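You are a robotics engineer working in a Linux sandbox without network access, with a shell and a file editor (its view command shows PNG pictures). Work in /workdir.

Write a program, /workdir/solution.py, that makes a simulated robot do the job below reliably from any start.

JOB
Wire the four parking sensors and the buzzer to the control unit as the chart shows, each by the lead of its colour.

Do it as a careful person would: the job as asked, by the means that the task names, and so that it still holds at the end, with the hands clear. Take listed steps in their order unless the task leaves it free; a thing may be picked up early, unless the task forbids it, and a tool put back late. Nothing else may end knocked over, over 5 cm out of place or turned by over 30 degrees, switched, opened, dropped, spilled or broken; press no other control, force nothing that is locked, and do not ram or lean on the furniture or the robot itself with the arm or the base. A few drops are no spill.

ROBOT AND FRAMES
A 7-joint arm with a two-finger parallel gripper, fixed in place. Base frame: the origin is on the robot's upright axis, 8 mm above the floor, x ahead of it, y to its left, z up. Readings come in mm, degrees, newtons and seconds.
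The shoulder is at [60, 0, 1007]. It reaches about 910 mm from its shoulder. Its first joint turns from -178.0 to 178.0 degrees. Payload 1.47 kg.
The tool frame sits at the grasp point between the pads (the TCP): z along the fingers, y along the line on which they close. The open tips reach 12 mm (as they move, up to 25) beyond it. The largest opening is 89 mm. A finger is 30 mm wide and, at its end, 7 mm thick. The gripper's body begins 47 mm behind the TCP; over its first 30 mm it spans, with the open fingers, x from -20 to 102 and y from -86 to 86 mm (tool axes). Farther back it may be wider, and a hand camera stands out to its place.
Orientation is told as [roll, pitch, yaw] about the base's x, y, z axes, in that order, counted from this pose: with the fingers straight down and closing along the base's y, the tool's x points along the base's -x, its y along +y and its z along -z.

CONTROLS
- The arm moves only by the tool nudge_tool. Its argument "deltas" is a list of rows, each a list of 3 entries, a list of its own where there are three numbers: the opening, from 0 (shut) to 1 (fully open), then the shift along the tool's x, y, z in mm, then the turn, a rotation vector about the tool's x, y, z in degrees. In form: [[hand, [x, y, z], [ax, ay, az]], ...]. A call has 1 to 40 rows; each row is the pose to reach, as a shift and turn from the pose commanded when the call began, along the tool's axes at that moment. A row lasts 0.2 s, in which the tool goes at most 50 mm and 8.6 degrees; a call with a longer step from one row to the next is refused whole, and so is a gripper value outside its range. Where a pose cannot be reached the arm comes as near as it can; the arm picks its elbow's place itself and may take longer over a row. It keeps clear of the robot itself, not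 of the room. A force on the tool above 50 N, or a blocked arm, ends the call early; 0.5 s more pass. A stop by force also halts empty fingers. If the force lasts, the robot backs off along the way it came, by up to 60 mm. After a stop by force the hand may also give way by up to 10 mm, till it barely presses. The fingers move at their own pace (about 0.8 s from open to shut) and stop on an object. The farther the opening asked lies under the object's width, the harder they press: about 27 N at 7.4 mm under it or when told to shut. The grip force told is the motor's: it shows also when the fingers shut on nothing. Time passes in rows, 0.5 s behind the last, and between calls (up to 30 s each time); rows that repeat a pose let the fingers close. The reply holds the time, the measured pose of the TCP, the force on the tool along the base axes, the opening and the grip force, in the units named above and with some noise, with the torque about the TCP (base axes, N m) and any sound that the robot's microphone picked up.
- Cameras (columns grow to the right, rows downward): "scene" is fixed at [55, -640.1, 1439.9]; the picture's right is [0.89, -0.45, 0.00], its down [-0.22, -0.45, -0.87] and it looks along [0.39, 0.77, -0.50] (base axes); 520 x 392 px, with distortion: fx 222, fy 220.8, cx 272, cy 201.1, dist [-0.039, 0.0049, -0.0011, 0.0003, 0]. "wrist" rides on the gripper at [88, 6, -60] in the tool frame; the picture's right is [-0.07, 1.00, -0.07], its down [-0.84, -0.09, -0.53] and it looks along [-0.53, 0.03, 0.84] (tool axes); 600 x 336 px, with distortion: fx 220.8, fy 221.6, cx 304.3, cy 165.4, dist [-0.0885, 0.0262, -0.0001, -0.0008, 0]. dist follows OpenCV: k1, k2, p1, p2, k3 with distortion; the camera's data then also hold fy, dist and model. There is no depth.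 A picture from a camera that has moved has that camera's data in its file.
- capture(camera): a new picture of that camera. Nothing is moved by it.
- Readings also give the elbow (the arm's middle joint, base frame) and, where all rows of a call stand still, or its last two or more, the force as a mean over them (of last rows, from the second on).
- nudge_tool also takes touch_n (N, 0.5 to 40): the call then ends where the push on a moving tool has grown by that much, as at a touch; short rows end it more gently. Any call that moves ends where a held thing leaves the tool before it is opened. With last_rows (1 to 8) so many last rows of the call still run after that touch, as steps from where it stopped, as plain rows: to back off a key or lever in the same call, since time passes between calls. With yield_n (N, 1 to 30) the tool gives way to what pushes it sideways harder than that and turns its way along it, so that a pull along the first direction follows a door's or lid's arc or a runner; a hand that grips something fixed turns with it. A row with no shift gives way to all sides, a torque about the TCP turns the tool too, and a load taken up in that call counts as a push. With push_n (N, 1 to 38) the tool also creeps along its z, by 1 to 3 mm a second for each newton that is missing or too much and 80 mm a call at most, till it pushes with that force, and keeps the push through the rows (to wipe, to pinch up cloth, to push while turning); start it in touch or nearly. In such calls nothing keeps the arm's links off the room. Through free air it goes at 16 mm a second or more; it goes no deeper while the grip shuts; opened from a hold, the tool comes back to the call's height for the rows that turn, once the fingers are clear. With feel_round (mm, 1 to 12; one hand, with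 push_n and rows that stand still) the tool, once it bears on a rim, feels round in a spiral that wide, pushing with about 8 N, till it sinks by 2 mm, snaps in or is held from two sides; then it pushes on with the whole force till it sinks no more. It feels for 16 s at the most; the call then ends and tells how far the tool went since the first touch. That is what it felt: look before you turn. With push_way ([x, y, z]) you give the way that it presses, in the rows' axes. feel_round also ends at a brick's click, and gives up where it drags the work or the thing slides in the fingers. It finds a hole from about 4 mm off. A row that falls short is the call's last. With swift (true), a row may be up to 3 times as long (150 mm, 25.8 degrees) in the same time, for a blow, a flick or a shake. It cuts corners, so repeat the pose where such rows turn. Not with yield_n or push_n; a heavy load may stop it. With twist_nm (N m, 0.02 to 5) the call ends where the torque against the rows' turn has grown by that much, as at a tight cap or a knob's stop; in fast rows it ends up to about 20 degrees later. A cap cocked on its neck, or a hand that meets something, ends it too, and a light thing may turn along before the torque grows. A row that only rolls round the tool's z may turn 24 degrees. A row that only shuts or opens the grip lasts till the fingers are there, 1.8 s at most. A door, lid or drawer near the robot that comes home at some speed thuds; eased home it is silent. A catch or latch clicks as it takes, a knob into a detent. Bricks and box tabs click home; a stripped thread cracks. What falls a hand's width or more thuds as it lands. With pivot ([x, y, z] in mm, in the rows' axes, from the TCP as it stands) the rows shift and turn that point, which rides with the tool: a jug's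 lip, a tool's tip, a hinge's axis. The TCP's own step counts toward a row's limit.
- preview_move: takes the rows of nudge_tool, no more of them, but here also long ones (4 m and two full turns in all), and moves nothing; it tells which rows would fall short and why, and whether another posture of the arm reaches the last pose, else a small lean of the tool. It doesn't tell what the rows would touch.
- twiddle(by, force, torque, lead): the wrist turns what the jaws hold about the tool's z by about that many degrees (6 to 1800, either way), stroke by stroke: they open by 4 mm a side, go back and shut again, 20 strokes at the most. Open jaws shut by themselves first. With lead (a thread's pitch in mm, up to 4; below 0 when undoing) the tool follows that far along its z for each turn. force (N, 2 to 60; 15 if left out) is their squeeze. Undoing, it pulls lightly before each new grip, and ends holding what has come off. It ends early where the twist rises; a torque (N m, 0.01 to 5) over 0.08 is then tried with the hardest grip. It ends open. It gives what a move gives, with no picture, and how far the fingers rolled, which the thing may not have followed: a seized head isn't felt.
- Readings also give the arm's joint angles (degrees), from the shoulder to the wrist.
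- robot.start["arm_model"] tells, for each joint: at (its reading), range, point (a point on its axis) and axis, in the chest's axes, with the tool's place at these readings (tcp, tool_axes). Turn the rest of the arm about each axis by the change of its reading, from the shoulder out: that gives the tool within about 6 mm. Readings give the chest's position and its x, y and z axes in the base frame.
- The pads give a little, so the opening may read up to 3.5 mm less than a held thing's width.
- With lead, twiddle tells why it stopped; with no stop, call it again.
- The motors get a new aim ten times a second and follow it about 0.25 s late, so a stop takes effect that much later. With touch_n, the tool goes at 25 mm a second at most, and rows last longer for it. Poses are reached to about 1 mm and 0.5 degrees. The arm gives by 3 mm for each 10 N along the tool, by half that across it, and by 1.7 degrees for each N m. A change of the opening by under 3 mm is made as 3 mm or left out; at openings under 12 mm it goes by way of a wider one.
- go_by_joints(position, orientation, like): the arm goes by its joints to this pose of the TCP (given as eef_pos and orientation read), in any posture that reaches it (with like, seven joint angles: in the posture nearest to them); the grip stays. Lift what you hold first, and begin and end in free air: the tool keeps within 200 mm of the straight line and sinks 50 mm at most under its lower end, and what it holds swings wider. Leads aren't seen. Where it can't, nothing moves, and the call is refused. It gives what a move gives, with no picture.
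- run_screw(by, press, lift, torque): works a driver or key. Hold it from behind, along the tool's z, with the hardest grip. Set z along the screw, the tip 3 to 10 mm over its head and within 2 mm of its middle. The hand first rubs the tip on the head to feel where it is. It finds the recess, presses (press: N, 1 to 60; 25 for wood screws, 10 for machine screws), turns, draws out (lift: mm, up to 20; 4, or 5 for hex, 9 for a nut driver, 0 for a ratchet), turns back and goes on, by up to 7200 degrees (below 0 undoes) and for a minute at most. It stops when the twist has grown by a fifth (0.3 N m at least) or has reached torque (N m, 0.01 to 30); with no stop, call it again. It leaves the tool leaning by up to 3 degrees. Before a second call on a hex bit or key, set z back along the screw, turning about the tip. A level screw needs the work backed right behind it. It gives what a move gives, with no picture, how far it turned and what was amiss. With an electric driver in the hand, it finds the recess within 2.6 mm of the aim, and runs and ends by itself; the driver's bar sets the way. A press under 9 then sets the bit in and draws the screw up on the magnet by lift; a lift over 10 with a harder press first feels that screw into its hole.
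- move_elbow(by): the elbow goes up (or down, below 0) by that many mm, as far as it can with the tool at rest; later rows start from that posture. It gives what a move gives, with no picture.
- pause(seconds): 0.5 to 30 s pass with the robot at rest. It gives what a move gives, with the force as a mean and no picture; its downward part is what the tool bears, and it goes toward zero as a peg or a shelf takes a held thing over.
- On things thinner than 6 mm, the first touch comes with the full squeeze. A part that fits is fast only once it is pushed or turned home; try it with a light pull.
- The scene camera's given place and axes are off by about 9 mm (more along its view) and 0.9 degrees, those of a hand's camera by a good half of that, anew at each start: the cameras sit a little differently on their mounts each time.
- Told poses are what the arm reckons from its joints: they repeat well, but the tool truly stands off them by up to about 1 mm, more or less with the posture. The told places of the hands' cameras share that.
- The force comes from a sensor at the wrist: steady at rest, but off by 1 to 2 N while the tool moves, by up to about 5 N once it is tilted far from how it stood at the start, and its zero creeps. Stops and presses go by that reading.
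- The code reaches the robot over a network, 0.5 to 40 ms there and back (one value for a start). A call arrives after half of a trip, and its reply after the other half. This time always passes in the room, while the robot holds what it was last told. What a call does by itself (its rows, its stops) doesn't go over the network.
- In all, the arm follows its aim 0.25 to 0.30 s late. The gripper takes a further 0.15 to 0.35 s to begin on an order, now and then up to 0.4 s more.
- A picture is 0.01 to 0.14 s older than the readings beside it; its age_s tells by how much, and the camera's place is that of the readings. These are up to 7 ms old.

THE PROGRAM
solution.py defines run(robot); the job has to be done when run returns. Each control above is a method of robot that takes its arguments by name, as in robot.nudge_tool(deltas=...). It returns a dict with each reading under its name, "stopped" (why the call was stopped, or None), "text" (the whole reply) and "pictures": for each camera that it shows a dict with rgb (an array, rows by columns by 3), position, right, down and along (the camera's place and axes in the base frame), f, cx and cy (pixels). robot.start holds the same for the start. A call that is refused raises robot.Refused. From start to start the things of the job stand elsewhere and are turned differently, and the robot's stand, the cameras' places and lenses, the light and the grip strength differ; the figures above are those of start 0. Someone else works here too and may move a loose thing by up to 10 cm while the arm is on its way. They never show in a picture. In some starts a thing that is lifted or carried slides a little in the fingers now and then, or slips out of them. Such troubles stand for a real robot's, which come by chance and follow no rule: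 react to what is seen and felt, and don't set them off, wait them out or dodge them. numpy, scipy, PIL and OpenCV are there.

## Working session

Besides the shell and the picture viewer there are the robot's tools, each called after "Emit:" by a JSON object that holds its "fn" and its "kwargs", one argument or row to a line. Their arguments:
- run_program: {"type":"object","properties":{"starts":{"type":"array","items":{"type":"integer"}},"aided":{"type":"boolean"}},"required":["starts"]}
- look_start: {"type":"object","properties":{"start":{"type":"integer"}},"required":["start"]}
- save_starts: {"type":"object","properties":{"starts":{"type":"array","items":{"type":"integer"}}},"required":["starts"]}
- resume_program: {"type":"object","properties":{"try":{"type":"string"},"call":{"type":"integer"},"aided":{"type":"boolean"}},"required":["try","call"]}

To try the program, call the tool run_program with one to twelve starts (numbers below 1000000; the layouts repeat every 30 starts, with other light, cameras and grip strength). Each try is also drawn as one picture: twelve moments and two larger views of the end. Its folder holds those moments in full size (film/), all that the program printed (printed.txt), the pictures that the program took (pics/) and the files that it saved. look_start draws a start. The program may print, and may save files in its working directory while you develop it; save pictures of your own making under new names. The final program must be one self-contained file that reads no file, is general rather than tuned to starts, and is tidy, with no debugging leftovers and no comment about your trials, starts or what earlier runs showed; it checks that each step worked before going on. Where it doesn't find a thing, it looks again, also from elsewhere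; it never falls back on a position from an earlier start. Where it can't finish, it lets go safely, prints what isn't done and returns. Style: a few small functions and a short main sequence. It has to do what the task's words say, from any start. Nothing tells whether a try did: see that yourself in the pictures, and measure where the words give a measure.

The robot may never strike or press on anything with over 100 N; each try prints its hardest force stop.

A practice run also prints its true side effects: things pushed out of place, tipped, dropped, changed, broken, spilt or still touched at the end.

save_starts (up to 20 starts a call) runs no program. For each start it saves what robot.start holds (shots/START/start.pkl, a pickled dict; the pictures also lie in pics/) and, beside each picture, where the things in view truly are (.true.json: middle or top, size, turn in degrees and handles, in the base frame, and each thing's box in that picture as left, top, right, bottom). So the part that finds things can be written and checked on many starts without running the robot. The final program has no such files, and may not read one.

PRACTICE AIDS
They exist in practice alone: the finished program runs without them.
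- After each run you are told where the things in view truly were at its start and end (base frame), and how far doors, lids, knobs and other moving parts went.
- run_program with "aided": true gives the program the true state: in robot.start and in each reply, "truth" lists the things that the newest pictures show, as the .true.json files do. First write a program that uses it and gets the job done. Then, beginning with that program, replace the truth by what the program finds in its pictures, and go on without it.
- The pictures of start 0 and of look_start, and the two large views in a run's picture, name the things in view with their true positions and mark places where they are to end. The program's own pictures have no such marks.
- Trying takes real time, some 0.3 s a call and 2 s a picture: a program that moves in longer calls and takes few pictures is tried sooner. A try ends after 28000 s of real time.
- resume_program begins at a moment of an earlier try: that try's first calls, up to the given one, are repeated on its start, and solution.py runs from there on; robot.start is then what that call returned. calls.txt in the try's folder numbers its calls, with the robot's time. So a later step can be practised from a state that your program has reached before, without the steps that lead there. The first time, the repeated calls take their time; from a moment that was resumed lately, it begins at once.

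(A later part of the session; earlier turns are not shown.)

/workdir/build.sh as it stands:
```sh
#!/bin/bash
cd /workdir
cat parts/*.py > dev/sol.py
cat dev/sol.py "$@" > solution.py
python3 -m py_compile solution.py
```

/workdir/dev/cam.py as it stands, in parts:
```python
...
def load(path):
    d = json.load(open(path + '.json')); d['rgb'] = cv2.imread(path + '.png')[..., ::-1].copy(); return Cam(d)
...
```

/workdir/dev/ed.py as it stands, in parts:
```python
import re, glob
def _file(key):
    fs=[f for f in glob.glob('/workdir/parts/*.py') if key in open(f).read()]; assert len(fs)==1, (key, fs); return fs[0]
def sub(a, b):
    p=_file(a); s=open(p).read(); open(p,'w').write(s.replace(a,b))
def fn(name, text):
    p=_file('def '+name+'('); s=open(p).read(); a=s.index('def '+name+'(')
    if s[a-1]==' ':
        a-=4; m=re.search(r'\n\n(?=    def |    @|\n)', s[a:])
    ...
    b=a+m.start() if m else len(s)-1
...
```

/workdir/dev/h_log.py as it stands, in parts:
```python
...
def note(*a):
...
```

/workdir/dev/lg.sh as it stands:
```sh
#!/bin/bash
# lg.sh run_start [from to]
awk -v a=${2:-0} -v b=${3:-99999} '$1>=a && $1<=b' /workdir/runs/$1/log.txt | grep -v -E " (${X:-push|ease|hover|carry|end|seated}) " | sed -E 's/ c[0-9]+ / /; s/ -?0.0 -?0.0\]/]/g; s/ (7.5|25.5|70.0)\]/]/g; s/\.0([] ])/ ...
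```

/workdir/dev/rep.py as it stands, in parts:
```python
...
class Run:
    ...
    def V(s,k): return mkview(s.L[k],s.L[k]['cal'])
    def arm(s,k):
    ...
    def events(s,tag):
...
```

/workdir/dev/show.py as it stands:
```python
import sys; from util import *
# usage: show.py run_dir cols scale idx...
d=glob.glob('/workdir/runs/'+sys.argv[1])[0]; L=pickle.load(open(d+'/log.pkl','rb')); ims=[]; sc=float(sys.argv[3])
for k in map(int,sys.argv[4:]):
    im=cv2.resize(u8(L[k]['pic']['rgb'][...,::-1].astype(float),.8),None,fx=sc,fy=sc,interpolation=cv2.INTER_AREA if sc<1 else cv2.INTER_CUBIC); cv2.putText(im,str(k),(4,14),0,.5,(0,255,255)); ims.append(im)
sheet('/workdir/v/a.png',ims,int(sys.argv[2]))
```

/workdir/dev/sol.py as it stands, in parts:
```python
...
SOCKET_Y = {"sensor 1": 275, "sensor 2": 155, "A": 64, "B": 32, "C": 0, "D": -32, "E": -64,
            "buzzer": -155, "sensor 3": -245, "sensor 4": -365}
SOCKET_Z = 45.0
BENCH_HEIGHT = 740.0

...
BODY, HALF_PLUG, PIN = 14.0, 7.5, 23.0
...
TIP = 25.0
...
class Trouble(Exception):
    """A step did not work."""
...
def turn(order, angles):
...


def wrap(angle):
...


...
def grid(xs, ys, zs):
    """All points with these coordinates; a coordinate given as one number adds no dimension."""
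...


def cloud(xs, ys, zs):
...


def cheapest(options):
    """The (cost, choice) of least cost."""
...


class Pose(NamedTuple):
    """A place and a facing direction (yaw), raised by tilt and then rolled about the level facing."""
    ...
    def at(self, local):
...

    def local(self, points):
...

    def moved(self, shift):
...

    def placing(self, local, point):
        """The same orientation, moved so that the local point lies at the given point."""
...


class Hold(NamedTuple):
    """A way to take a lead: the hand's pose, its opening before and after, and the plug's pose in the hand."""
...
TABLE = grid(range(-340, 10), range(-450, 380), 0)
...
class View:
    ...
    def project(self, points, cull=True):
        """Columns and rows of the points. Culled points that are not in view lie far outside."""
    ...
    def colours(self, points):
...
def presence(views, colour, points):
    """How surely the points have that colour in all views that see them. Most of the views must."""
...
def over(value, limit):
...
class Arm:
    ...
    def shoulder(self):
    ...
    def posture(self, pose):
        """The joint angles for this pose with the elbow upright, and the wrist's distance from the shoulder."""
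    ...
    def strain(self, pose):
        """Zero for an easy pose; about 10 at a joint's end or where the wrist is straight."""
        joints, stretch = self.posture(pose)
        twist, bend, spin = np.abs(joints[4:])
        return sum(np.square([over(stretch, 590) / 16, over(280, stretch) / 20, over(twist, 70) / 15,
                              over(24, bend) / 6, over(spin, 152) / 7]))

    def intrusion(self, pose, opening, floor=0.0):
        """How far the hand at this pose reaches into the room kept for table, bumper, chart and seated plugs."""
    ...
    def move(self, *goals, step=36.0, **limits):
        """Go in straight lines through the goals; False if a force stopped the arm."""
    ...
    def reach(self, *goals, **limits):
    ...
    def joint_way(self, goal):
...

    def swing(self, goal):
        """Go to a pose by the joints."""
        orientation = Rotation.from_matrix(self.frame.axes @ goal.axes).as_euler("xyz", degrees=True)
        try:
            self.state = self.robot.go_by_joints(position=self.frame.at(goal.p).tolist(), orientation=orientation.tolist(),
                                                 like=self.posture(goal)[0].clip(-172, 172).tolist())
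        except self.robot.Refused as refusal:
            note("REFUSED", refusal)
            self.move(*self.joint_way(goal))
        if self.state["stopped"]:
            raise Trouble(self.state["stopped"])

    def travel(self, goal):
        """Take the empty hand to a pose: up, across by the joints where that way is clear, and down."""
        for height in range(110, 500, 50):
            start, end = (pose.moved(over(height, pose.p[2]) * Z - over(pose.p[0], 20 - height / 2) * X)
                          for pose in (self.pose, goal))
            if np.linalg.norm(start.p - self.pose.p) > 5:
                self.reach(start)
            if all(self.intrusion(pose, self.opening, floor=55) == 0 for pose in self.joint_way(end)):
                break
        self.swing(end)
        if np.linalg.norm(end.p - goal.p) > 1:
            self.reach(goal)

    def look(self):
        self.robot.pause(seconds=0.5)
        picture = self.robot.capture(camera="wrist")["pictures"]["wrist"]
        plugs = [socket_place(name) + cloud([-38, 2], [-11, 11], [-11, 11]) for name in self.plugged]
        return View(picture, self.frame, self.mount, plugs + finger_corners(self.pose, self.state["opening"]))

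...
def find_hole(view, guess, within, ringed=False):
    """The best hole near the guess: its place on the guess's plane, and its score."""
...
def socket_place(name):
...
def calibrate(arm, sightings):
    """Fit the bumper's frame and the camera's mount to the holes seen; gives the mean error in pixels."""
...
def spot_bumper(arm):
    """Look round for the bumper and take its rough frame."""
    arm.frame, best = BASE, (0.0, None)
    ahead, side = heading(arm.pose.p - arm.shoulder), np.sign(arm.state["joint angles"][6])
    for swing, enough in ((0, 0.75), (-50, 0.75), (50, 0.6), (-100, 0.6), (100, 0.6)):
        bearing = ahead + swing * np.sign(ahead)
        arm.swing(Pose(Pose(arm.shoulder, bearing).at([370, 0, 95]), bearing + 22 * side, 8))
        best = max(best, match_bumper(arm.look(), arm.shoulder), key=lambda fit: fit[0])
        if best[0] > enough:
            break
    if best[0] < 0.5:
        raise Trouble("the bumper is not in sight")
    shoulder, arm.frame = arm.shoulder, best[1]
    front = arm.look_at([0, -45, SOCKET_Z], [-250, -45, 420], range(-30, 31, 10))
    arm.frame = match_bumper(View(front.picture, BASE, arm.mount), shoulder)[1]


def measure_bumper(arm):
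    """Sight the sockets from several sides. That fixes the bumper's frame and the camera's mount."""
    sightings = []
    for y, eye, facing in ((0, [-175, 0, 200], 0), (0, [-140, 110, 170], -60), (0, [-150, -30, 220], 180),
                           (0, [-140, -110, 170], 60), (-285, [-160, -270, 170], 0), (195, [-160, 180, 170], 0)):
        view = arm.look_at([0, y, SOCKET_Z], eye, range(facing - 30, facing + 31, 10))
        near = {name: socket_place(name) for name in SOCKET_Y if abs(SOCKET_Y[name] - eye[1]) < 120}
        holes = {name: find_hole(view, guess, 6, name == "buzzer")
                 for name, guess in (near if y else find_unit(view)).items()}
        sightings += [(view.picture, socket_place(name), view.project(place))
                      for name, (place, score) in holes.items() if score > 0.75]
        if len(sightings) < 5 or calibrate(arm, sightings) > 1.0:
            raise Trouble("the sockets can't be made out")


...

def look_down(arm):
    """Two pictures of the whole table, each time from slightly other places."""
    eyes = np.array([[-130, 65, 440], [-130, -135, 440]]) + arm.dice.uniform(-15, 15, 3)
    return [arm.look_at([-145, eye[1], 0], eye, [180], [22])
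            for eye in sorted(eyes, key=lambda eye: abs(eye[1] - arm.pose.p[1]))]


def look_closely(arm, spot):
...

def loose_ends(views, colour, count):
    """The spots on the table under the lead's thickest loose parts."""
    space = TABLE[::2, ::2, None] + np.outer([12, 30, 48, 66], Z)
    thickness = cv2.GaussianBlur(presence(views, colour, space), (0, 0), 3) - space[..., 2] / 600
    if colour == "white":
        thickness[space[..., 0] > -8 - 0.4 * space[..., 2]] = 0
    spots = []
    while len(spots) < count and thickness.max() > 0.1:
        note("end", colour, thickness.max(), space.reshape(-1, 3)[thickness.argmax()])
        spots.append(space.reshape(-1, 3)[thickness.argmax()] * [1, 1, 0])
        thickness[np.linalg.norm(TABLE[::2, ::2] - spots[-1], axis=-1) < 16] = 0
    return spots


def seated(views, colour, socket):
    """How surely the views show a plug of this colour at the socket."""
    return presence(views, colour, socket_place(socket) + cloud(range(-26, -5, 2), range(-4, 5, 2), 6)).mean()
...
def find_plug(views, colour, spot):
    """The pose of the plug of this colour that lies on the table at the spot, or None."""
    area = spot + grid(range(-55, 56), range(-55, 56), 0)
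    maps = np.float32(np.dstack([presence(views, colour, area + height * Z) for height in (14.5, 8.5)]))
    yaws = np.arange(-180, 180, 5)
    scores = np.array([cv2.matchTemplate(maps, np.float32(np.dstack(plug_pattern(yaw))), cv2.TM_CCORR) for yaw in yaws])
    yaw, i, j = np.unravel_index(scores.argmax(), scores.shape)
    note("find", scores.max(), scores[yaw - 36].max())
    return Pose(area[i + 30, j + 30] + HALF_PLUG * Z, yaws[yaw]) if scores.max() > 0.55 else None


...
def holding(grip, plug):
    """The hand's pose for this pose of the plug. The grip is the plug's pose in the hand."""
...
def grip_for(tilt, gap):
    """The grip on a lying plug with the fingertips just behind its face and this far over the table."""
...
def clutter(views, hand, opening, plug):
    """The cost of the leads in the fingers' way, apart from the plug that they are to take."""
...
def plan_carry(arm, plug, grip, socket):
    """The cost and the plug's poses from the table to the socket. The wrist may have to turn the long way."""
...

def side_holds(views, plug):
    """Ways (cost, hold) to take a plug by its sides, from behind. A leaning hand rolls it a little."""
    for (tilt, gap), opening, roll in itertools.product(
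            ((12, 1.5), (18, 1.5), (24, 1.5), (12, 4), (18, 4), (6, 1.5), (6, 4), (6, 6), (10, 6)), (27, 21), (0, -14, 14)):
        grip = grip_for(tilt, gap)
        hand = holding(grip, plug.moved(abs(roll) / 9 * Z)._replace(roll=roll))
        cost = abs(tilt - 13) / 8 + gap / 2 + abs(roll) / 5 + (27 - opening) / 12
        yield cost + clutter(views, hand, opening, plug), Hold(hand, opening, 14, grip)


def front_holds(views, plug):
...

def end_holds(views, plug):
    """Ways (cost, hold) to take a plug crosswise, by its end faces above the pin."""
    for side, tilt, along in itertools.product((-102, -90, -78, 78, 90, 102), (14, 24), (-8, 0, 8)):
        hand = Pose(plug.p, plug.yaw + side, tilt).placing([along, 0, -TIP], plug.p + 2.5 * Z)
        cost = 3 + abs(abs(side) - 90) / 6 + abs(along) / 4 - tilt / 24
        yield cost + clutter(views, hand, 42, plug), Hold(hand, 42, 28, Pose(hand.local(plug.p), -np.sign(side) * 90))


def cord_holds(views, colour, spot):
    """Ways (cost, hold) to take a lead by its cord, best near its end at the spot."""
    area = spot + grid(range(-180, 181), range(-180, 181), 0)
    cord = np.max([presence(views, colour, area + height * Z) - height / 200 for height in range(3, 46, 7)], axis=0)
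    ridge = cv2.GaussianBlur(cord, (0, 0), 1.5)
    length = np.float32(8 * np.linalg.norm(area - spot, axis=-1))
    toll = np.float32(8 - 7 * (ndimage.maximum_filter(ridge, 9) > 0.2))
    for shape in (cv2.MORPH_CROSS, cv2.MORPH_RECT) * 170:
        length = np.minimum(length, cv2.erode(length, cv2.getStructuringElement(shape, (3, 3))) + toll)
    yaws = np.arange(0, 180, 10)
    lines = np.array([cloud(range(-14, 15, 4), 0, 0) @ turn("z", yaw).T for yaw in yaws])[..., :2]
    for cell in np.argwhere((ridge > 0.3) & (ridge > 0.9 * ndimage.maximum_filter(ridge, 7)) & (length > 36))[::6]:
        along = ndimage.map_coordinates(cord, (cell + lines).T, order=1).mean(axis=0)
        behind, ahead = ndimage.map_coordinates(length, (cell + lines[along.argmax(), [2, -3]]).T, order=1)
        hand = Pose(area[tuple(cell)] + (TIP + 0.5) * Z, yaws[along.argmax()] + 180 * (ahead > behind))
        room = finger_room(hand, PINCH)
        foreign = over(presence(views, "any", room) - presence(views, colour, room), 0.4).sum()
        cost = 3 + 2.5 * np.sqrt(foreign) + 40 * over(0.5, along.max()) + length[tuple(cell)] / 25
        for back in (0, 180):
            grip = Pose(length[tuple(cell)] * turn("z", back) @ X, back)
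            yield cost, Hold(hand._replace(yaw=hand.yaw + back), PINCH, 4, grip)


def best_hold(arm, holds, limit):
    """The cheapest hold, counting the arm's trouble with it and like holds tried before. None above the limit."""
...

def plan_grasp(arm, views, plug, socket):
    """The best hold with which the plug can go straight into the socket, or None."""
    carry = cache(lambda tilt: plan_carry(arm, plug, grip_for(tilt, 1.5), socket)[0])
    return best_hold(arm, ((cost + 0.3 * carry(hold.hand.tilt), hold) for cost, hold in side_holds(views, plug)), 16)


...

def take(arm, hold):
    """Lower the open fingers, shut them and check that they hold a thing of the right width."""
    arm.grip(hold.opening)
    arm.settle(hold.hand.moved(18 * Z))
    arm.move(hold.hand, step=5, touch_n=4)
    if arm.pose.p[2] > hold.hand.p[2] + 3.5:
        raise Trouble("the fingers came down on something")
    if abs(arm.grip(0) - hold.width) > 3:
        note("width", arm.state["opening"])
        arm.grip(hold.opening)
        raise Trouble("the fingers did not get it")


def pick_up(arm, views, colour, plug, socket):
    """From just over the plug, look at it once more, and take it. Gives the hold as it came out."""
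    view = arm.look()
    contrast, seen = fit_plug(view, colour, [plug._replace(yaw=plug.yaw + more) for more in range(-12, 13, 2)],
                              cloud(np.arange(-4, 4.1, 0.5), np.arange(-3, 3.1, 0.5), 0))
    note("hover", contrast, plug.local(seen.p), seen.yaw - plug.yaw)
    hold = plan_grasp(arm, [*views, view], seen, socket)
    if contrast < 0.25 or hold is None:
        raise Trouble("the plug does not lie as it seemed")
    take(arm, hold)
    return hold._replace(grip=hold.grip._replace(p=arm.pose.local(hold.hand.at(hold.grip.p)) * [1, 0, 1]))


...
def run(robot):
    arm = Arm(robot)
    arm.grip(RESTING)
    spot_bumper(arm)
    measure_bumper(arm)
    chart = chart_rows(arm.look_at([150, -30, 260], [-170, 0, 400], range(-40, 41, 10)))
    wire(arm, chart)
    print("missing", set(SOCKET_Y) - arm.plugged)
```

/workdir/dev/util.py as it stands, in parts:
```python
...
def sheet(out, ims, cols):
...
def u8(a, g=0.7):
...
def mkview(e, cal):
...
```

```bash
cd /workdir/dev; python3 - <<'E'
from ed import *
sub('''        return sum(np.square([over(stretch, 590) / 16, over(280, stretch) / 20, over(twist, 70) / 15,
                              over(24, bend) / 6, over(spin, 152) / 7]))''','''        return sum(np.square([over(stretch, 590) / 16, over(280, stretch) / 20, over(-30, joints[1]) / 5,
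                              over(twist, 70) / 15, over(24, bend) / 6, over(spin, 152) / 7]))''')
fn('swing','''
    def swing(self, goal):
        """Go to a pose by the joints; False if the robot finds no way there."""
        angles = Rotation.from_matrix(self.frame.axes @ goal.axes).as_euler("xyz", degrees=True)
        try:
            self.state = self.robot.go_by_joints(position=self.frame.at(goal.p).tolist(), orientation=angles.tolist(),
                                                 like=self.posture(goal)[0].clip(-172, 172).tolist())
        except self.robot.Refused as refusal:
            note("REFUSED", refusal)
            return False
        if self.state["stopped"]:
            raise Trouble(self.state["stopped"])
        return True
''')
fn('travel','''
    def travel(self, goal):
        """Take the empty hand to a pose: up, across by the joints where that way is clear, and down."""
        for height in range(110, 500, 50):
            start, end = (pose.moved(over(height, pose.p[2]) * Z - over(pose.p[0], 20 - height / 2) * X)
                          for pose in (self.pose, goal))
            if np.linalg.norm(start.p - self.pose.p) > 5:
                self.reach(start)
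            way = self.joint_way(end)
            if all(self.intrusion(pose, self.opening, floor=55) == 0 for pose in way):
                break
        else:
            way = [end]
        if not self.swing(end):
            self.reach(*way)
        if np.linalg.norm(end.p - goal.p) > 1:
            self.reach(goal)
''')
fn('look_at','''
    def viewpoint(self, target, eye, facing):
        """The easiest pose that has the camera at eye and the target in view, if possible with this facing."""
        way = np.subtract(target, eye) / np.linalg.norm(np.subtract(target, eye))
        options = []
        for yaw, slant in itertools.product(range(0, 360, 15), (14, 22, 30)):
            ahead, left, up = way @ turn("z", yaw)
            pose = Pose(np.zeros(3), yaw, np.degrees(np.arcsin(ahead)) - slant, np.degrees(np.arctan2(left, -up)))
            pose = pose.placing(self.camera, eye)
            spin = abs(self.posture(pose)[0][6] - self.state["joint angles"][6])
            astray = 0 if facing is None else abs(wrap(yaw - facing)) / 25 + over(slant, 22) / 4
            options.append((self.strain(pose) + self.intrusion(pose, self.opening, floor=70) + spin / 150 + astray
                            + abs(slant - 22) / 16 + np.hypot(pose.roll, pose.tilt) / 40, pose))
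        return cheapest(options)[1]

    def look_at(self, target, eye, facing=None):
        self.travel(self.viewpoint(target, eye, facing))
        return self.look()
''')
sub("[-250, -45, 420], range(-30, 31, 10))","[-250, -45, 420], 0)")
sub("eye, range(facing - 30, facing + 31, 10))","eye, facing)")
sub("[-170, 0, 400], range(-40, 41, 10))","[-170, 0, 400], 0)")
fn('look_down','''
def look_down(arm):
    """Two pictures of the whole table, each time from slightly other places."""
    eyes = cloud(np.clip(arm.shoulder[0] + 420, -150, -60), [65, -135], 430) + arm.dice.uniform(-15, 15, 3)
    return [arm.look_at([-165, eye[1], 0], eye, 180)
            for eye in sorted(eyes, key=lambda eye: abs(eye[1] - arm.pose.p[1]))]
''')
E
cd ..; ./build.sh dev/h_log.py; cd dev; cat > t19.py <<'E'
from rep import *
cal=pickle.load(open('cal.pkl','rb')); print(sorted(cal))
try: FR=pickle.load(open('frames.pkl','rb'))
except Exception: FR={}
print(len(FR))
E
python3 t19.py; cat t3.py | head -30; grep -l "range(30)" t*.py
```

```text
[0, 1, 2, 3, 4, 5, 7, 8, 9, 12, 15, 18, 23, 26, 29]
0
from cam import *
for s in range(40):
    d=pickle.load(open(f'/workdir/shots/{s}/start.pkl','rb'))
    th=json.load(open(f'/workdir/shots/{s}/pics/000_scene.true.json'))['things']+json.load(open(f'/workdir/shots/{s}/pics/000_wrist.true.json'))['things']
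    L={t['name'].split()[0]:np.array(t['centre']) for t in th if 'lead' in t['name']}
    P={tuple(t['centre']) for t in th if 'plug' in t['name']}
    m=np.mean(list(L.values()),0)-[60,0,0]
    e=np.array(d['eef_pos'])-[60,0,0]
    r=[np.hypot(p[0]-60,p[1]) for p in P]
    sc=d['pictures']['scene']; w=d['pictures']['wrist']
    print(s,len(L),len(P),'az %.0f r %.0f'%(np.degrees(np.arctan2(m[1],m[0])),np.hypot(*m[:2])),'plug r %.0f-%.0f'%(min(r),max(r)),'eef az %.0f r %.0f z %.0f'%(np.degrees(np.arctan2(e[1],e[0])),np.hypot(*e[:2]),e[2]),w['f'],w['rgb'].shape,sc['rgb'].shape,w['model'],w['dist'][:2],set(t['name'] for t in th if 'lead' not in t['name'] and 'plug' not in t['name']),set(tuple(t['size']) for t in th if 'size' in t))
t2.py
```

```bash
cd /workdir/dev; cat > t19.py <<'E'
from rep import *
R=Run('018_start4'); a=R.arm(5)
class A(Arm):
    shoulder=None
a.__class__=A; a.opening=40
looks=[([0,-45,45],[-250,-45,420],0)]+[([0,y,45],e,f) for y,e,f in ((0, [-175, 0, 200], 0), (0, [-140, 110, 170], -60), (0, [-150, -30, 220], 180),(0, [-140, -110, 170], 60), (-285, [-160, -270, 170], 0), (195, [-160, 180, 170], 0))]+[([150,-30,260],[-170,0,400],0)]
for sx,sy in ((-430,-370),(-430,-100),(-430,160),(-560,-370),(-560,0),(-690,-200),(-690,100)):
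    a.shoulder=np.array([sx,sy,265.]); out=[]
    x=np.clip(sx+420,-150,-60)
    for t,e,f in looks+[([-165,y,0],[x,y,430],180) for y in (65,-135)]:
        p=a.viewpoint(t,e,f); out.append('%d/%d/%d:%.0f'%(wrap(p.yaw),p.tilt,p.roll,a.strain(p)+a.intrusion(p,40,70)))
        a.state=dict(a.state); a.state['joint angles']=a.posture(p)[0]
    print(sx,sy,*out)
E
python3 t19.py
```

```text
-430 -370 0/11/0:0 0/26/0:0 -60/27/27:0 -180/-54/-9:2 60/27/-27:1 15/25/-24:0 0/29/6:0 0/43/-12:0 -180/-8/0:0 -180/-8/0:0
-430 -100 0/3/0:9 30/18/-29:0 -45/32/9:0 75/-13/-38:7 15/26/29:0 -15/29/12:0 15/29/-12:0 30/26/-53:1 -180/0/0:0 -150/-2/-6:0
-430 160 0/11/0:0 0/26/0:1 -15/26/-29:0 -150/-52/15:3 60/27/-27:1 0/29/-6:0 -15/17/24:3 -30/34/43:0 -165/0/-3:0 -180/-8/0:0
-560 -370 0/11/0:0 0/26/0:0 -60/27/27:0 165/-50/-21:3 15/26/29:0 15/25/-24:0 0/29/6:0 0/43/-12:0 -180/-18/0:0 -180/-18/0:0
-560 0 45/1/-25:0 -45/9/38:1 -45/32/9:0 15/27/-3:0 45/32/-9:0 -15/29/12:0 15/29/-12:0 15/37/-38:5 -180/-10/0:1 -180/-10/0:0
-690 -200 -15/10/9:0 0/26/0:0 -60/27/27:0 -45/7/36:2 30/32/11:0 -45/15/39:1 0/29/6:0 0/43/-12:0 -180/-20/0:0 -180/-20/0:0
-690 100 15/10/-9:0 -15/32/16:1 -45/32/9:0 -135/-47/25:3 60/27/-27:0 0/29/-6:0 -45/8/44:1 -15/50/21:5 -180/-20/0:0 -180/-20/0:0
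```

```bash
cd /workdir/dev; cat > t20.py <<'E'
from rep import *
np.set_printoptions(precision=1,suppress=True,linewidth=200)
for d in sorted(glob.glob('/workdir/runs/01[78]*/log.pkl')):
    R=Run(d.split('/')[-2])
    ks=[k for k,e in enumerate(R.L[:14]) if np.any(e['cal'][2])]
    if len(ks)<6: continue
    k0=ks[0]-1; fin=R.L[k0+6]['cal']; S=[]
    for j in range(6):
        v=mkview(R.L[k0+j],fin)
        names=[n for n in SOCKET_Y if (abs(SOCKET_Y[n]-v.p[1])<120 if j>3 else len(n)==1)]
        H={n:find_hole(v,socket_place(n),6,n=='buzzer') for n in names}
        S.append([(v.picture,socket_place(n),v.project(p)) for n,(p,s) in H.items() if s>.75])
    out=[]
    for use in ((0,1,2,3,4,5),(0,1,3,4,5)):
        a=R.arm(k0+6); e=calibrate(a,sum((S[j] for j in use),[])); out.append((a.frame,a.mount))
    print(d.split('/')[-2],[int(wrap(mkview(R.L[k0+j],fin).hand.yaw)) for j in range(6)],out[0][0].local(out[1][0].p),round(out[1][0].yaw-out[0][0].yaw,2),out[1][1]-out[0][1])
E
python3 t20.py
```

```text
017_start0 [0, -30, 149, 29, -30, 0] [-0.1  1.3 -0.1] 0.13 [ 0.9 -0.7 -0.2 -0.1  0.1 -0.1]
017_start10 [-10, -30, -150, 59, 0, -30] [0.  0.  0.1] 0.0 [-0.1  0.2 -0.   0.   0.   0. ]
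017_start2 [0, -29, 150, 30, -29, 0] [0.  0.1 0.1] 0.01 [ 0.   0.1 -0.   0.   0.   0. ]Traceback (most recent call last):
  File "/workdir/dev/t20.py", line 4, in <module>
    R=Run(d.split('/')[-2])
  File "/workdir/dev/rep.py", line 8, in __init__
    n=int(name.split('start')[1]); s.st=s.L[0].get('start') or pickle.load(open('/workdir/shots/%d/start.pkl'%n,'rb'))
                                        ~~~^^^
IndexError: list index out of range
```

```bash
cd /workdir/dev; sed -i 's/^    R=Run(d.split/    if len(open(d,"rb").read(99))<99: continue\n    R=Run(d.split/; s/if len(ks)<6: continue/if len(ks)<6 or len(R.L)<15: continue/' t20.py; python3 t20.py 2>&1 | tail -n +4
```

```text
017_start5 [11, -29, 160, 30, 10, 0] [-0.2 -0.8 -0.5] 0.06 [-0.8 -0.3  0.1  0.1  0.  -0. ]
017_start6 [0, -30, 150, 30, -29, 0] [-0.2 -0.1 -0.4] 0.0 [ 0.  -0.5  0.1 -0.  -0.  -0. ]
018_start12 [0, -30, 159, 29, -30, 0] [ 0.2 -0.1  0.3] -0.0 [-0.1  0.4 -0.   0.  -0.   0. ]
018_start15 [0, -29, 150, 29, 29, 10] [-0.1  0.  -0.2] 0.01 [ 0.  -0.3 -0.  -0.   0.  -0. ]
018_start3 [-29, -39, -149, 40, -9, 19] [ 0.  -0.3 -0.7] -0.04 [ 0.3 -1.4  0.4 -0.2 -0.2 -0. ]
018_start4 [-29, -40, -150, 49, 0, 29] [ 0.   0.2 -0.3] 0.01 [-0.  -0.   0.1  0.1  0.  -0. ]
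018_start8 [9, -30, 160, 30, 9, 9] [-0.1  0.  -0.3] -0.0 [-0.  -0.3  0.  -0.   0.   0. ]
018_start9 [0, -30, 150, 29, -30, 0] [0.  0.3 0.1] 0.02 [ 0.3 -0.  -0.  -0.   0.   0. ]
```

```bash
cd /workdir/dev; grep -h " end " ../runs/018_start{8,15,12}/log.txt | awk '{printf "%s%.0f ", substr($5,1,1), $6*10}' | tr ' ' '\n' | sort | uniq -c | awk '{printf "%s:%s ", $2,$1}'; echo; X='push|ease|carry|seated|end' ./lg.sh 018_start15 525 540;  X='push|ease|carry|seated' ./lg.sh 018_start15 1120 1200; X='push|ease|carry|seated|hold|pinch|lay' ./lg.sh 018_start8 1080 1420; python3 - <<'E'
from rep import *
R=Run('018_start15'); print(R.arm(63).shoulder)
E
```

```text
b5:1 b7:16 b8:49 g10:1 g6:8 g7:3 g8:23 g9:1 r5:2 r6:2 r7:18 r8:17 w2:4 w3:3 w4:2 w5:4 w6:8 w7:50 w8:21 y6:29 y7:18 y8:11 
 533 #63 find 0.90 0.70
 533 #63 CONNECT white C -230 -20 0 <-231 -19 -80>
 533 #63 hold inf None None
 533 #63 hold 2.00 (<-221 -17 32 -170 24 0> 42 28) -1 -0 -27
 533 #63 pinch
1124 #98 end white 0.72 -266 -58 12
1124 #98 end white 0.40 -270 -42 12
1140 #101 find 0.91 0.70
1140 #101 CONNECT white C -270 -42 0 <-289 -62 -95>
1140 #101 hold inf None None
1140 #101 hold 4.56 (<-285 -3 270> 13.00 4) 39
1140 #101 pinch
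1157 #101 lay <-249 49 -90 0.1 0> -250 10 70
1179 #103 end white 0.76 -270 -12 12
1179 #103 end white 0.74 -250 -10 12
1193 #106 find 0.92 0.68
1193 #106 CONNECT white C -250 -10 0 <-250 -9 -95>
1193 #106 hold inf None None
1193 #106 hold 4.04 (<-239 -9.9 32 -185 24 0> 42 28) -1 -0 -27
1193 #106 pinch
1098 #101 end blue 0.77 -172 -176 12
1098 #101 end white 0.20 -246 2 12
1113 #104 find 0.20 0.18
1113 #104 CONNECT white buzzer -246 2 0 None
1113 #104 pinch
1153 #106 end blue 0.76 -172 -176 12
1153 #106 end white 0.24 -138 2 30
1167 #109 find 0.00 0.00
1167 #109 CONNECT white buzzer -138 2 0 None
1167 #109 pinch
1190 #109 TROUBLE stopped in row 3: touch
1207 #111 end blue 0.77 -172 -176 12
1207 #111 end white 0.23 -152 -4 30
1222 #114 find 0.00 0.00
1222 #114 CONNECT white buzzer -152 -4 0 None
1222 #114 pinch
1236 #114 width 0.00
1237 #114 TROUBLE the fingers did not get it
1254 #116 end blue 0.76 -172 -176 12
1254 #116 end white 0.23 -146 -2 30
1268 #119 find 0.00 0.00
1268 #119 CONNECT white buzzer -146 -2 0 None
1268 #119 pinch
1289 #119 TROUBLE stopped in row 4: touch
1310 #121 end blue 0.77 -172 -176 12
1310 #121 end white 0.30 -308 8 12
1323 #124 find 0.92 0.67
1323 #124 CONNECT blue E -172 -176 0 <-172 -175 105>
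1333 #125 hover 0.88 -0 0.5 0 2
1362 #126 inhand <4.8 -0 -22 0 -12 0> 0.7 -0.2 0.3 0
1394 #128 end white 0.30 -308 8 12
1410 #131 find 0.30 0.13
1410 #131 CONNECT white buzzer -308 8 0 None
1410 #131 pinch
[-644.2061404  -242.92900992  276.13517414]
```

```bash
cd /workdir/dev; cat > t21.py <<'E'
from rep import *
np.set_printoptions(precision=0,suppress=True,linewidth=200)
R=Run('018_start15')
for k,p in ((63,(-231,-19,-80)),(106,(-250,-9,-95))):
    a=R.arm(k); plug=Pose(np.array([*p[:2],7.5]),p[2]); V=[R.V(j) for j in (k-2,k-1,k)]
    for t in (6,12,24):
        c,w=plan_carry(a,plug,grip_for(t,1.5),'C'); print(t,round(c,1),np.array([a.posture(holding(grip_for(t,1.5),q))[0][6] for q in w]))
    print(sorted(round(c,1) for c,h in side_holds(V,plug))[:5])
E
python3 t21.py; python3 show.py 018_start15 3 0.8 61 62 63 104 105 106
```

```text
6 1.7 [ -63.  -63.  -77.  -91. -106. -121. -137. -153. -156.]
12 1.3 [ -56.  -56.  -69.  -82.  -97. -113. -130. -148. -152.]
24 1.8 [ -46.  -46.  -58.  -70.  -82.  -94. -107. -121. -128.]
[np.float64(25.5), np.float64(25.8), np.float64(25.8), np.float64(25.8), np.float64(26.0)]
6 2.0 [ -47.  -47.  -63.  -80.  -97. -115. -134. -153. -156.]
12 1.6 [ -42.  -42.  -56.  -72.  -89. -107. -127. -148. -152.]
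24 2.0 [ -35.  -35.  -48.  -62.  -76.  -90. -105. -121. -128.]
[np.float64(24.6), np.float64(25.8), np.float64(25.9), np.float64(26.8), np.float64(27.4)]
```

View /workdir/v/a.png

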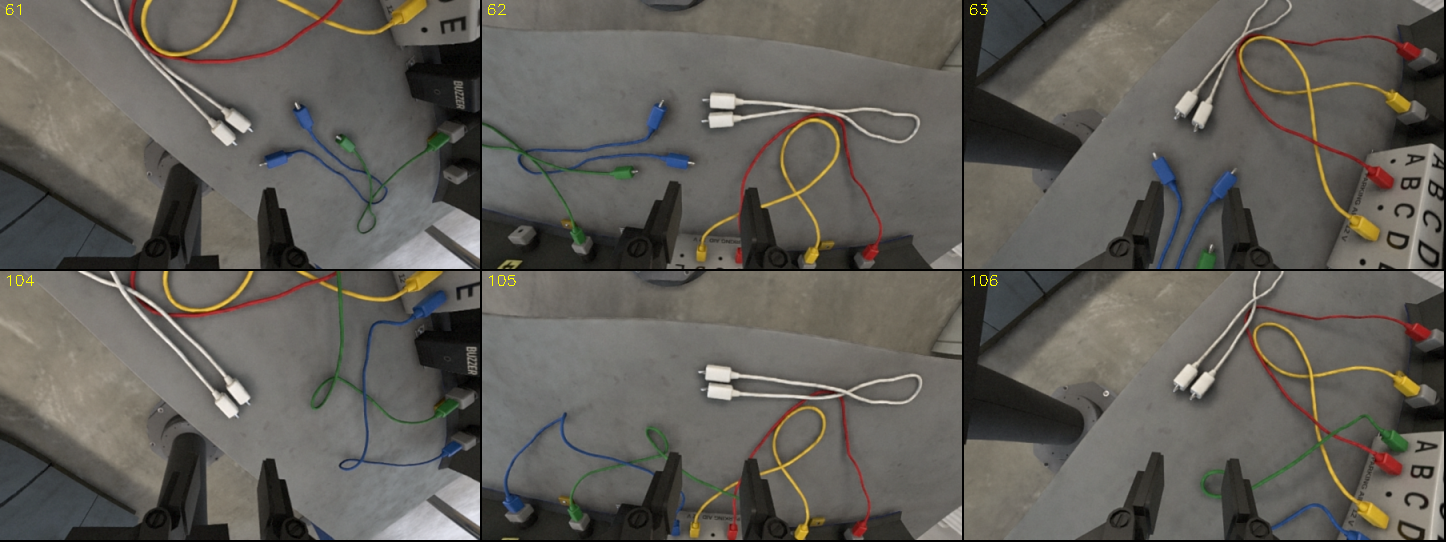

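```bash
cd /workdir/dev; python3 - <<'E'
from ed import *
sub("abs(wrap(yaw - facing)) / 25 + over(slant, 22) / 4","(wrap(yaw - facing) / 50) ** 2 + over(slant, 22) / 8")
fn('settle','''
    def settle(self, goal, step=36.0):
        """Feel the way to a pose, going on after a light touch."""
        for _ in range(3):
            if np.linalg.norm(self.pose.p - goal.p) > 0.8:
                self.move(goal, step=step, touch_n=6)
        if np.linalg.norm(self.pose.p - goal.p) > 3.5:
            raise Trouble("something is in the hand's way")
''')
fn('take','''
def take(arm, hold):
    """Lower the open fingers, shut them and check that they hold a thing of the right width."""
    arm.grip(hold.opening)
    arm.settle(hold.hand.moved(18 * Z))
    arm.settle(hold.hand, step=5)
    if not hold.width - 3 < arm.grip(0) < hold.width + 4:
        note("width", arm.state["opening"])
        arm.grip(hold.opening)
        raise Trouble("the fingers did not get it")
''')
fn('side_holds','''
def side_holds(views, plug):
    """Ways (cost, hold) to take a plug by its sides, from behind. The higher the tips, the weaker the hold."""
    stances = (6, 1.5), (12, 1.5), (18, 1.5), (24, 1.5), (6, 3.2), (12, 3.2), (6, 5)
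    for (tilt, gap), opening, roll in itertools.product(stances, (27, 21), (0, -9, 9)):
        grip = grip_for(tilt, gap)
        hand = holding(grip, plug.moved(abs(roll) / 9 * Z)._replace(roll=roll))
        cost = abs(tilt - 13) / 8 + over(gap + tilt / 4, 4.5) + abs(roll) / 2 + (27 - opening) / 12
        yield cost + clutter(views, hand, opening, plug), Hold(hand, opening, 2 * HALF_PLUG, grip)
''')
fn('end_holds','''
def end_holds(views, plug):
    """Ways (cost, hold) to take a plug crosswise, by its end faces above the pin."""
    for side, tilt, along in itertools.product((-102, -90, -78, 78, 90, 102), (14, 19, 24), (-8, -4, 0, 4, 8)):
        hand = Pose(plug.p, plug.yaw + side, tilt).placing([along, 0, -TIP], plug.p + 2.5 * Z)
        cost = 2 + abs(abs(side) - 90) / 6 + abs(along) / 4 + (24 - tilt) * (3 + abs(along)) / 10
        grip = Pose(hand.local(plug.p), -np.sign(side) * 90)
        yield cost + clutter(views, hand, 42, plug), Hold(hand, 42, 2 * BODY, grip)
''')
sub('''    yaw, i, j = np.unravel_index(scores.argmax(), scores.shape)
    note("find"''','''    scores -= over(np.linalg.norm(area[30:-30, 30:-30] - spot, axis=-1), 10) / 80
    yaw, i, j = np.unravel_index(scores.argmax(), scores.shape)
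    note("find"''')
sub('def plan_grasp(arm, views, plug, socket):','def plan_grasp(arm, views, plug, socket, limit=14):')
sub('''    return best_hold(arm, ((cost + 0.3 * carry(hold.hand.tilt), hold) for cost, hold in side_holds(views, plug)), 16)''','''    holds = ((cost + 0.3 * carry(hold.hand.tilt), hold) for cost, hold in side_holds(views, plug) if cost < limit)
    return best_hold(arm, holds, limit)''')
sub('plan_grasp(arm, [*views, view], seen, socket)','plan_grasp(arm, [*views, view], seen, socket, limit=20)')
sub('''    for cell in np.argwhere((ridge > 0.3) & (ridge > 0.9 * ndimage.maximum_filter(ridge, 7)) & (length > 36))[::6]:''','''    crest = ridge > np.maximum(0.9 * ndimage.maximum_filter(ridge, 7), 0.3)
    for cell in np.argwhere(crest & (length > 36) & (length < 260) & (area[..., 0] > TABLE_EDGE + 10))[::6]:''')
sub('BENCH_HEIGHT = 740.0','BENCH_HEIGHT, TABLE_EDGE = 740.0, -330.0')
fn('loose_ends','''
def loose_ends(views, colour, count):
    """The spots on the table under the lead's thickest loose parts, or else where it hangs over the edge."""
    space = TABLE[::2, ::2, None] + np.outer([12, 30, 48, 66], Z)
    x, _, z = np.moveaxis(space, -1, 0)
    thickness = cv2.GaussianBlur(presence(views, colour, space), (0, 0), 3) - z / 600
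    thickness = np.maximum(thickness, np.minimum(0.3 + thickness / 4, 4 * thickness) * (abs(x - TABLE_EDGE - 10) < 4))
    if colour == "white":
        thickness[x > -8 - 0.4 * z] = 0
    spots = []
    while len(spots) < count and thickness.max() > 0.1:
        note("end", colour, thickness.max(), space.reshape(-1, 3)[thickness.argmax()])
        spots.append(space.reshape(-1, 3)[thickness.argmax()] * [1, 1, 0])
        thickness[np.linalg.norm(TABLE[::2, ::2] - spots[-1], axis=-1) < 16] = 0
    return spots
''')
E
cat > t22.py <<'E'
from rep import *
# where is the table's front edge in the bumper frame, per start
ims=[]
for d in sorted(glob.glob('/workdir/runs/018*/log.pkl')):
    if len(open(d,"rb").read(99))<99: continue
    R=Run(d.split('/')[-2]); ev=R.events('CONNECT')
    if not ev: continue
    k=ev[-1][0]
    g=grid(range(20,-420,-3),range(520,-620,-3),0)
    im=u8(R.V(k-4).colours(g)[...,::-1],.8).copy(); cv2.line(im,(0,117),(30,117),(0,0,255)); cv2.line(im,(350,117),(380,117),(0,0,255)); cv2.putText(im,d.split('/')[-2][9:],(3,12),0,.4,(0,255,255)); ims.append(im)
sheet('/workdir/v/a.png',ims,3)
E
cd ..; ./build.sh dev/h_log.py; cd dev; python3 t22.py
```

```text
(no output)
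```

View /workdir/v/a.png

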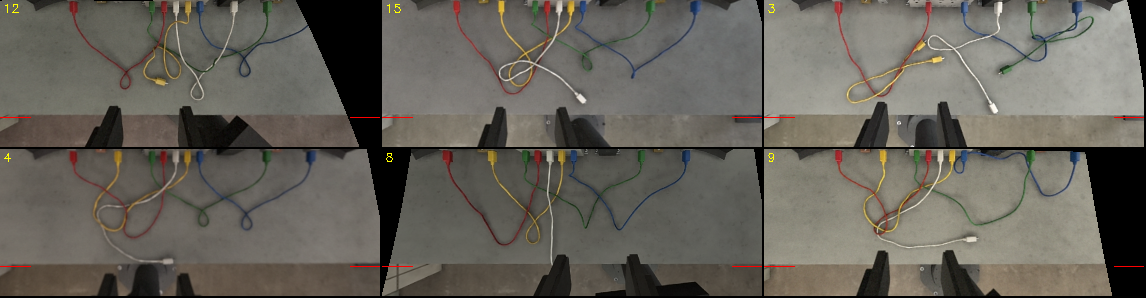

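```bash
cd /workdir/dev; cat > t23.py <<'E'
import glob,re,sys
for f in sorted(glob.glob('/workdir/runs/%s*/log.txt'%sys.argv[1])):
    ends={}; last={}; out=[]; cur=None; job=None
    for l in open(f):
        w=re.sub(r'[][]',' ',l).split()
        if w[3]=='end':
            if w[1]!=cur: last,ends,cur=ends,{},w[1]
            ends.setdefault(w[4],[]).append((int(float(w[6])),int(float(w[7]))))
        elif w[3]=='CONNECT':
            if job and len(last.get(job[0],[]))==2 and len(ends.get(job[0],[]))==1 and job[0] in sys.argv[2:]:
                o=[e for e in last[job[0]] if e!=job[1]]
                out.append('%s%s>%s: %s->%s'%(job[0][0],job[1],job[2],o[0],ends[job[0]][0]))
            i=7 if w[5]=='sensor' else 6
            job=(w[4],(int(float(w[i])),int(float(w[i+1]))),w[i-1][0])
    print(f.split('/')[-2],*[o.replace(' ','') for o in out])
E
python3 t23.py '01[678]' white red blue
```

```text
016_start0
016_start2
016_start29
017_start0 r(-122,116)>1:(-156,92)->(-164,106) b(-222,-162)>4:(-182,-116)->(8,-394) w(-178,4)>C:(-248,16)->(-254,12)
017_start1
017_start10 r(-142,30)>1:(-98,-8)->(4,308) b(-146,-120)>4:(-250,-158)->(-8,-396) w(-246,-52)>C:(-300,-34)->(-236,-76)
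017_start11
017_start2 r(-122,60)>1:(-160,62)->(-160,72) b(-154,-68)>4:(-210,-78)->(-210,-162) w(-208,54)>C:(-246,74)->(-202,22)
017_start3
017_start4
017_start5 b(-170,-54)>4:(-270,-8)->(-6,-406) w(-130,-4)>C:(-216,-8)->(-222,-34)
017_start6 r(-166,178)>1:(-136,132)->(-138,140) w(-184,-92)>C:(-276,-72)->(-274,-74) b(-186,-204)>4:(-156,-184)->(8,-388)
017_start7
017_start8
017_start9
018_start1 r(-128,152)>1:(-196,86)->(-196,86) b(-154,-92)>4:(-194,-102)->(-186,-130)
018_start12 b(-116,-76)>E:(-186,40)->(-184,44) r(-172,162)>1:(-168,124)->(-166,130) w(-272,12)>C:(-298,16)->(-266,-22)
018_start15 r(-124,96)>1:(-180,136)->(-174,170) b(-114,-258)>4:(-214,-232)->(-214,-234) w(-220,-62)>C:(-276,-52)->(-270,-72)
018_start18
018_start3 r(-132,-58)>1:(-246,2)->(-236,12) b(-164,-106)>4:(-216,-90)->(-198,-114) w(-244,-102)>b:(-294,-140)->(-300,-156)
018_start4 b(-164,-202)>4:(-148,-170)->(-164,-220) r(-134,-14)>1:(-176,-14)->(-176,-14) w(-234,92)>C:(-258,110)->(-310,18)
018_start5
018_start7 r(-132,68)>1:(-166,104)->(-180,126)
018_start8 r(-118,110)>1:(-234,124)->(-220,180) b(-182,-118)>4:(-148,-56)->(-148,-110) w(-254,-54)>C:(-290,-74)->(-246,2)
018_start9 b(-144,-72)>4:(-184,-88)->(-178,-102) r(-114,2)>1:(-190,10)->(-188,12) w(-238,38)>C:(-254,-68)->(-248,-96)
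```

```bash
cd /workdir/dev; cat > push.py <<'E'
import glob,re,sys,numpy as np
for f in sorted(glob.glob('/workdir/runs/%s*/log.txt'%sys.argv[1])):
    seq=[]; S=[]
    for l in open(f):
        w=re.sub(r'[][]',' ',l).split()
        if w[3]=='push': seq.append((-float(w[4]),float(w[7]),w[-1]=='True'))
        elif w[3]=='ease':
            if seq and seq[-1][2]:
                pre=[s for s in seq if not s[2]]; i=len(pre); S.append((max(s[0] for s in pre),seq[i][1],seq[-1][0],seq[-1][1],float(w[4])))
            seq=[]
    if S: S=np.array(S); print(f.split('/')[-2],len(S),'preF %.0f-%.0f snapdepth %.1f-%.1f endF %.0f-%.0f enddepth %.1f-%.1f pull %.1f..%.1f'%tuple(np.c_[S.min(0),S.max(0)].ravel()))
E
python3 push.py '018'
```

```text
018_start1 7 preF 10-23 snapdepth 9.1-12.7 endF 20-29 enddepth 9.5-12.7 pull -0.3..2.3
018_start12 10 preF 9-21 snapdepth 7.8-11.7 endF 20-26 enddepth 8.0-11.8 pull -1.3..2.6
018_start15 10 preF 9-16 snapdepth 7.5-11.1 endF 21-26 enddepth 8.8-11.1 pull -0.1..4.5
018_start3 7 preF 9-22 snapdepth 6.9-10.7 endF 20-26 enddepth 7.1-10.7 pull -0.3..4.9
018_start4 10 preF 8-21 snapdepth 7.5-11.4 endF 20-28 enddepth 7.7-11.5 pull 0.0..4.7
018_start5 2 preF 14-16 snapdepth 8.6-9.7 endF 20-24 enddepth 9.9-10.1 pull 2.1..2.4
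018_start7 6 preF 8-21 snapdepth 6.9-11.3 endF 21-25 enddepth 7.6-11.6 pull 0.1..2.6
018_start8 9 preF 9-23 snapdepth 7.3-11.0 endF 20-25 enddepth 9.0-11.0 pull 0.2..2.6
018_start9 10 preF 9-19 snapdepth 6.4-11.8 endF 20-28 enddepth 7.6-11.9 pull -0.2..3.2
```

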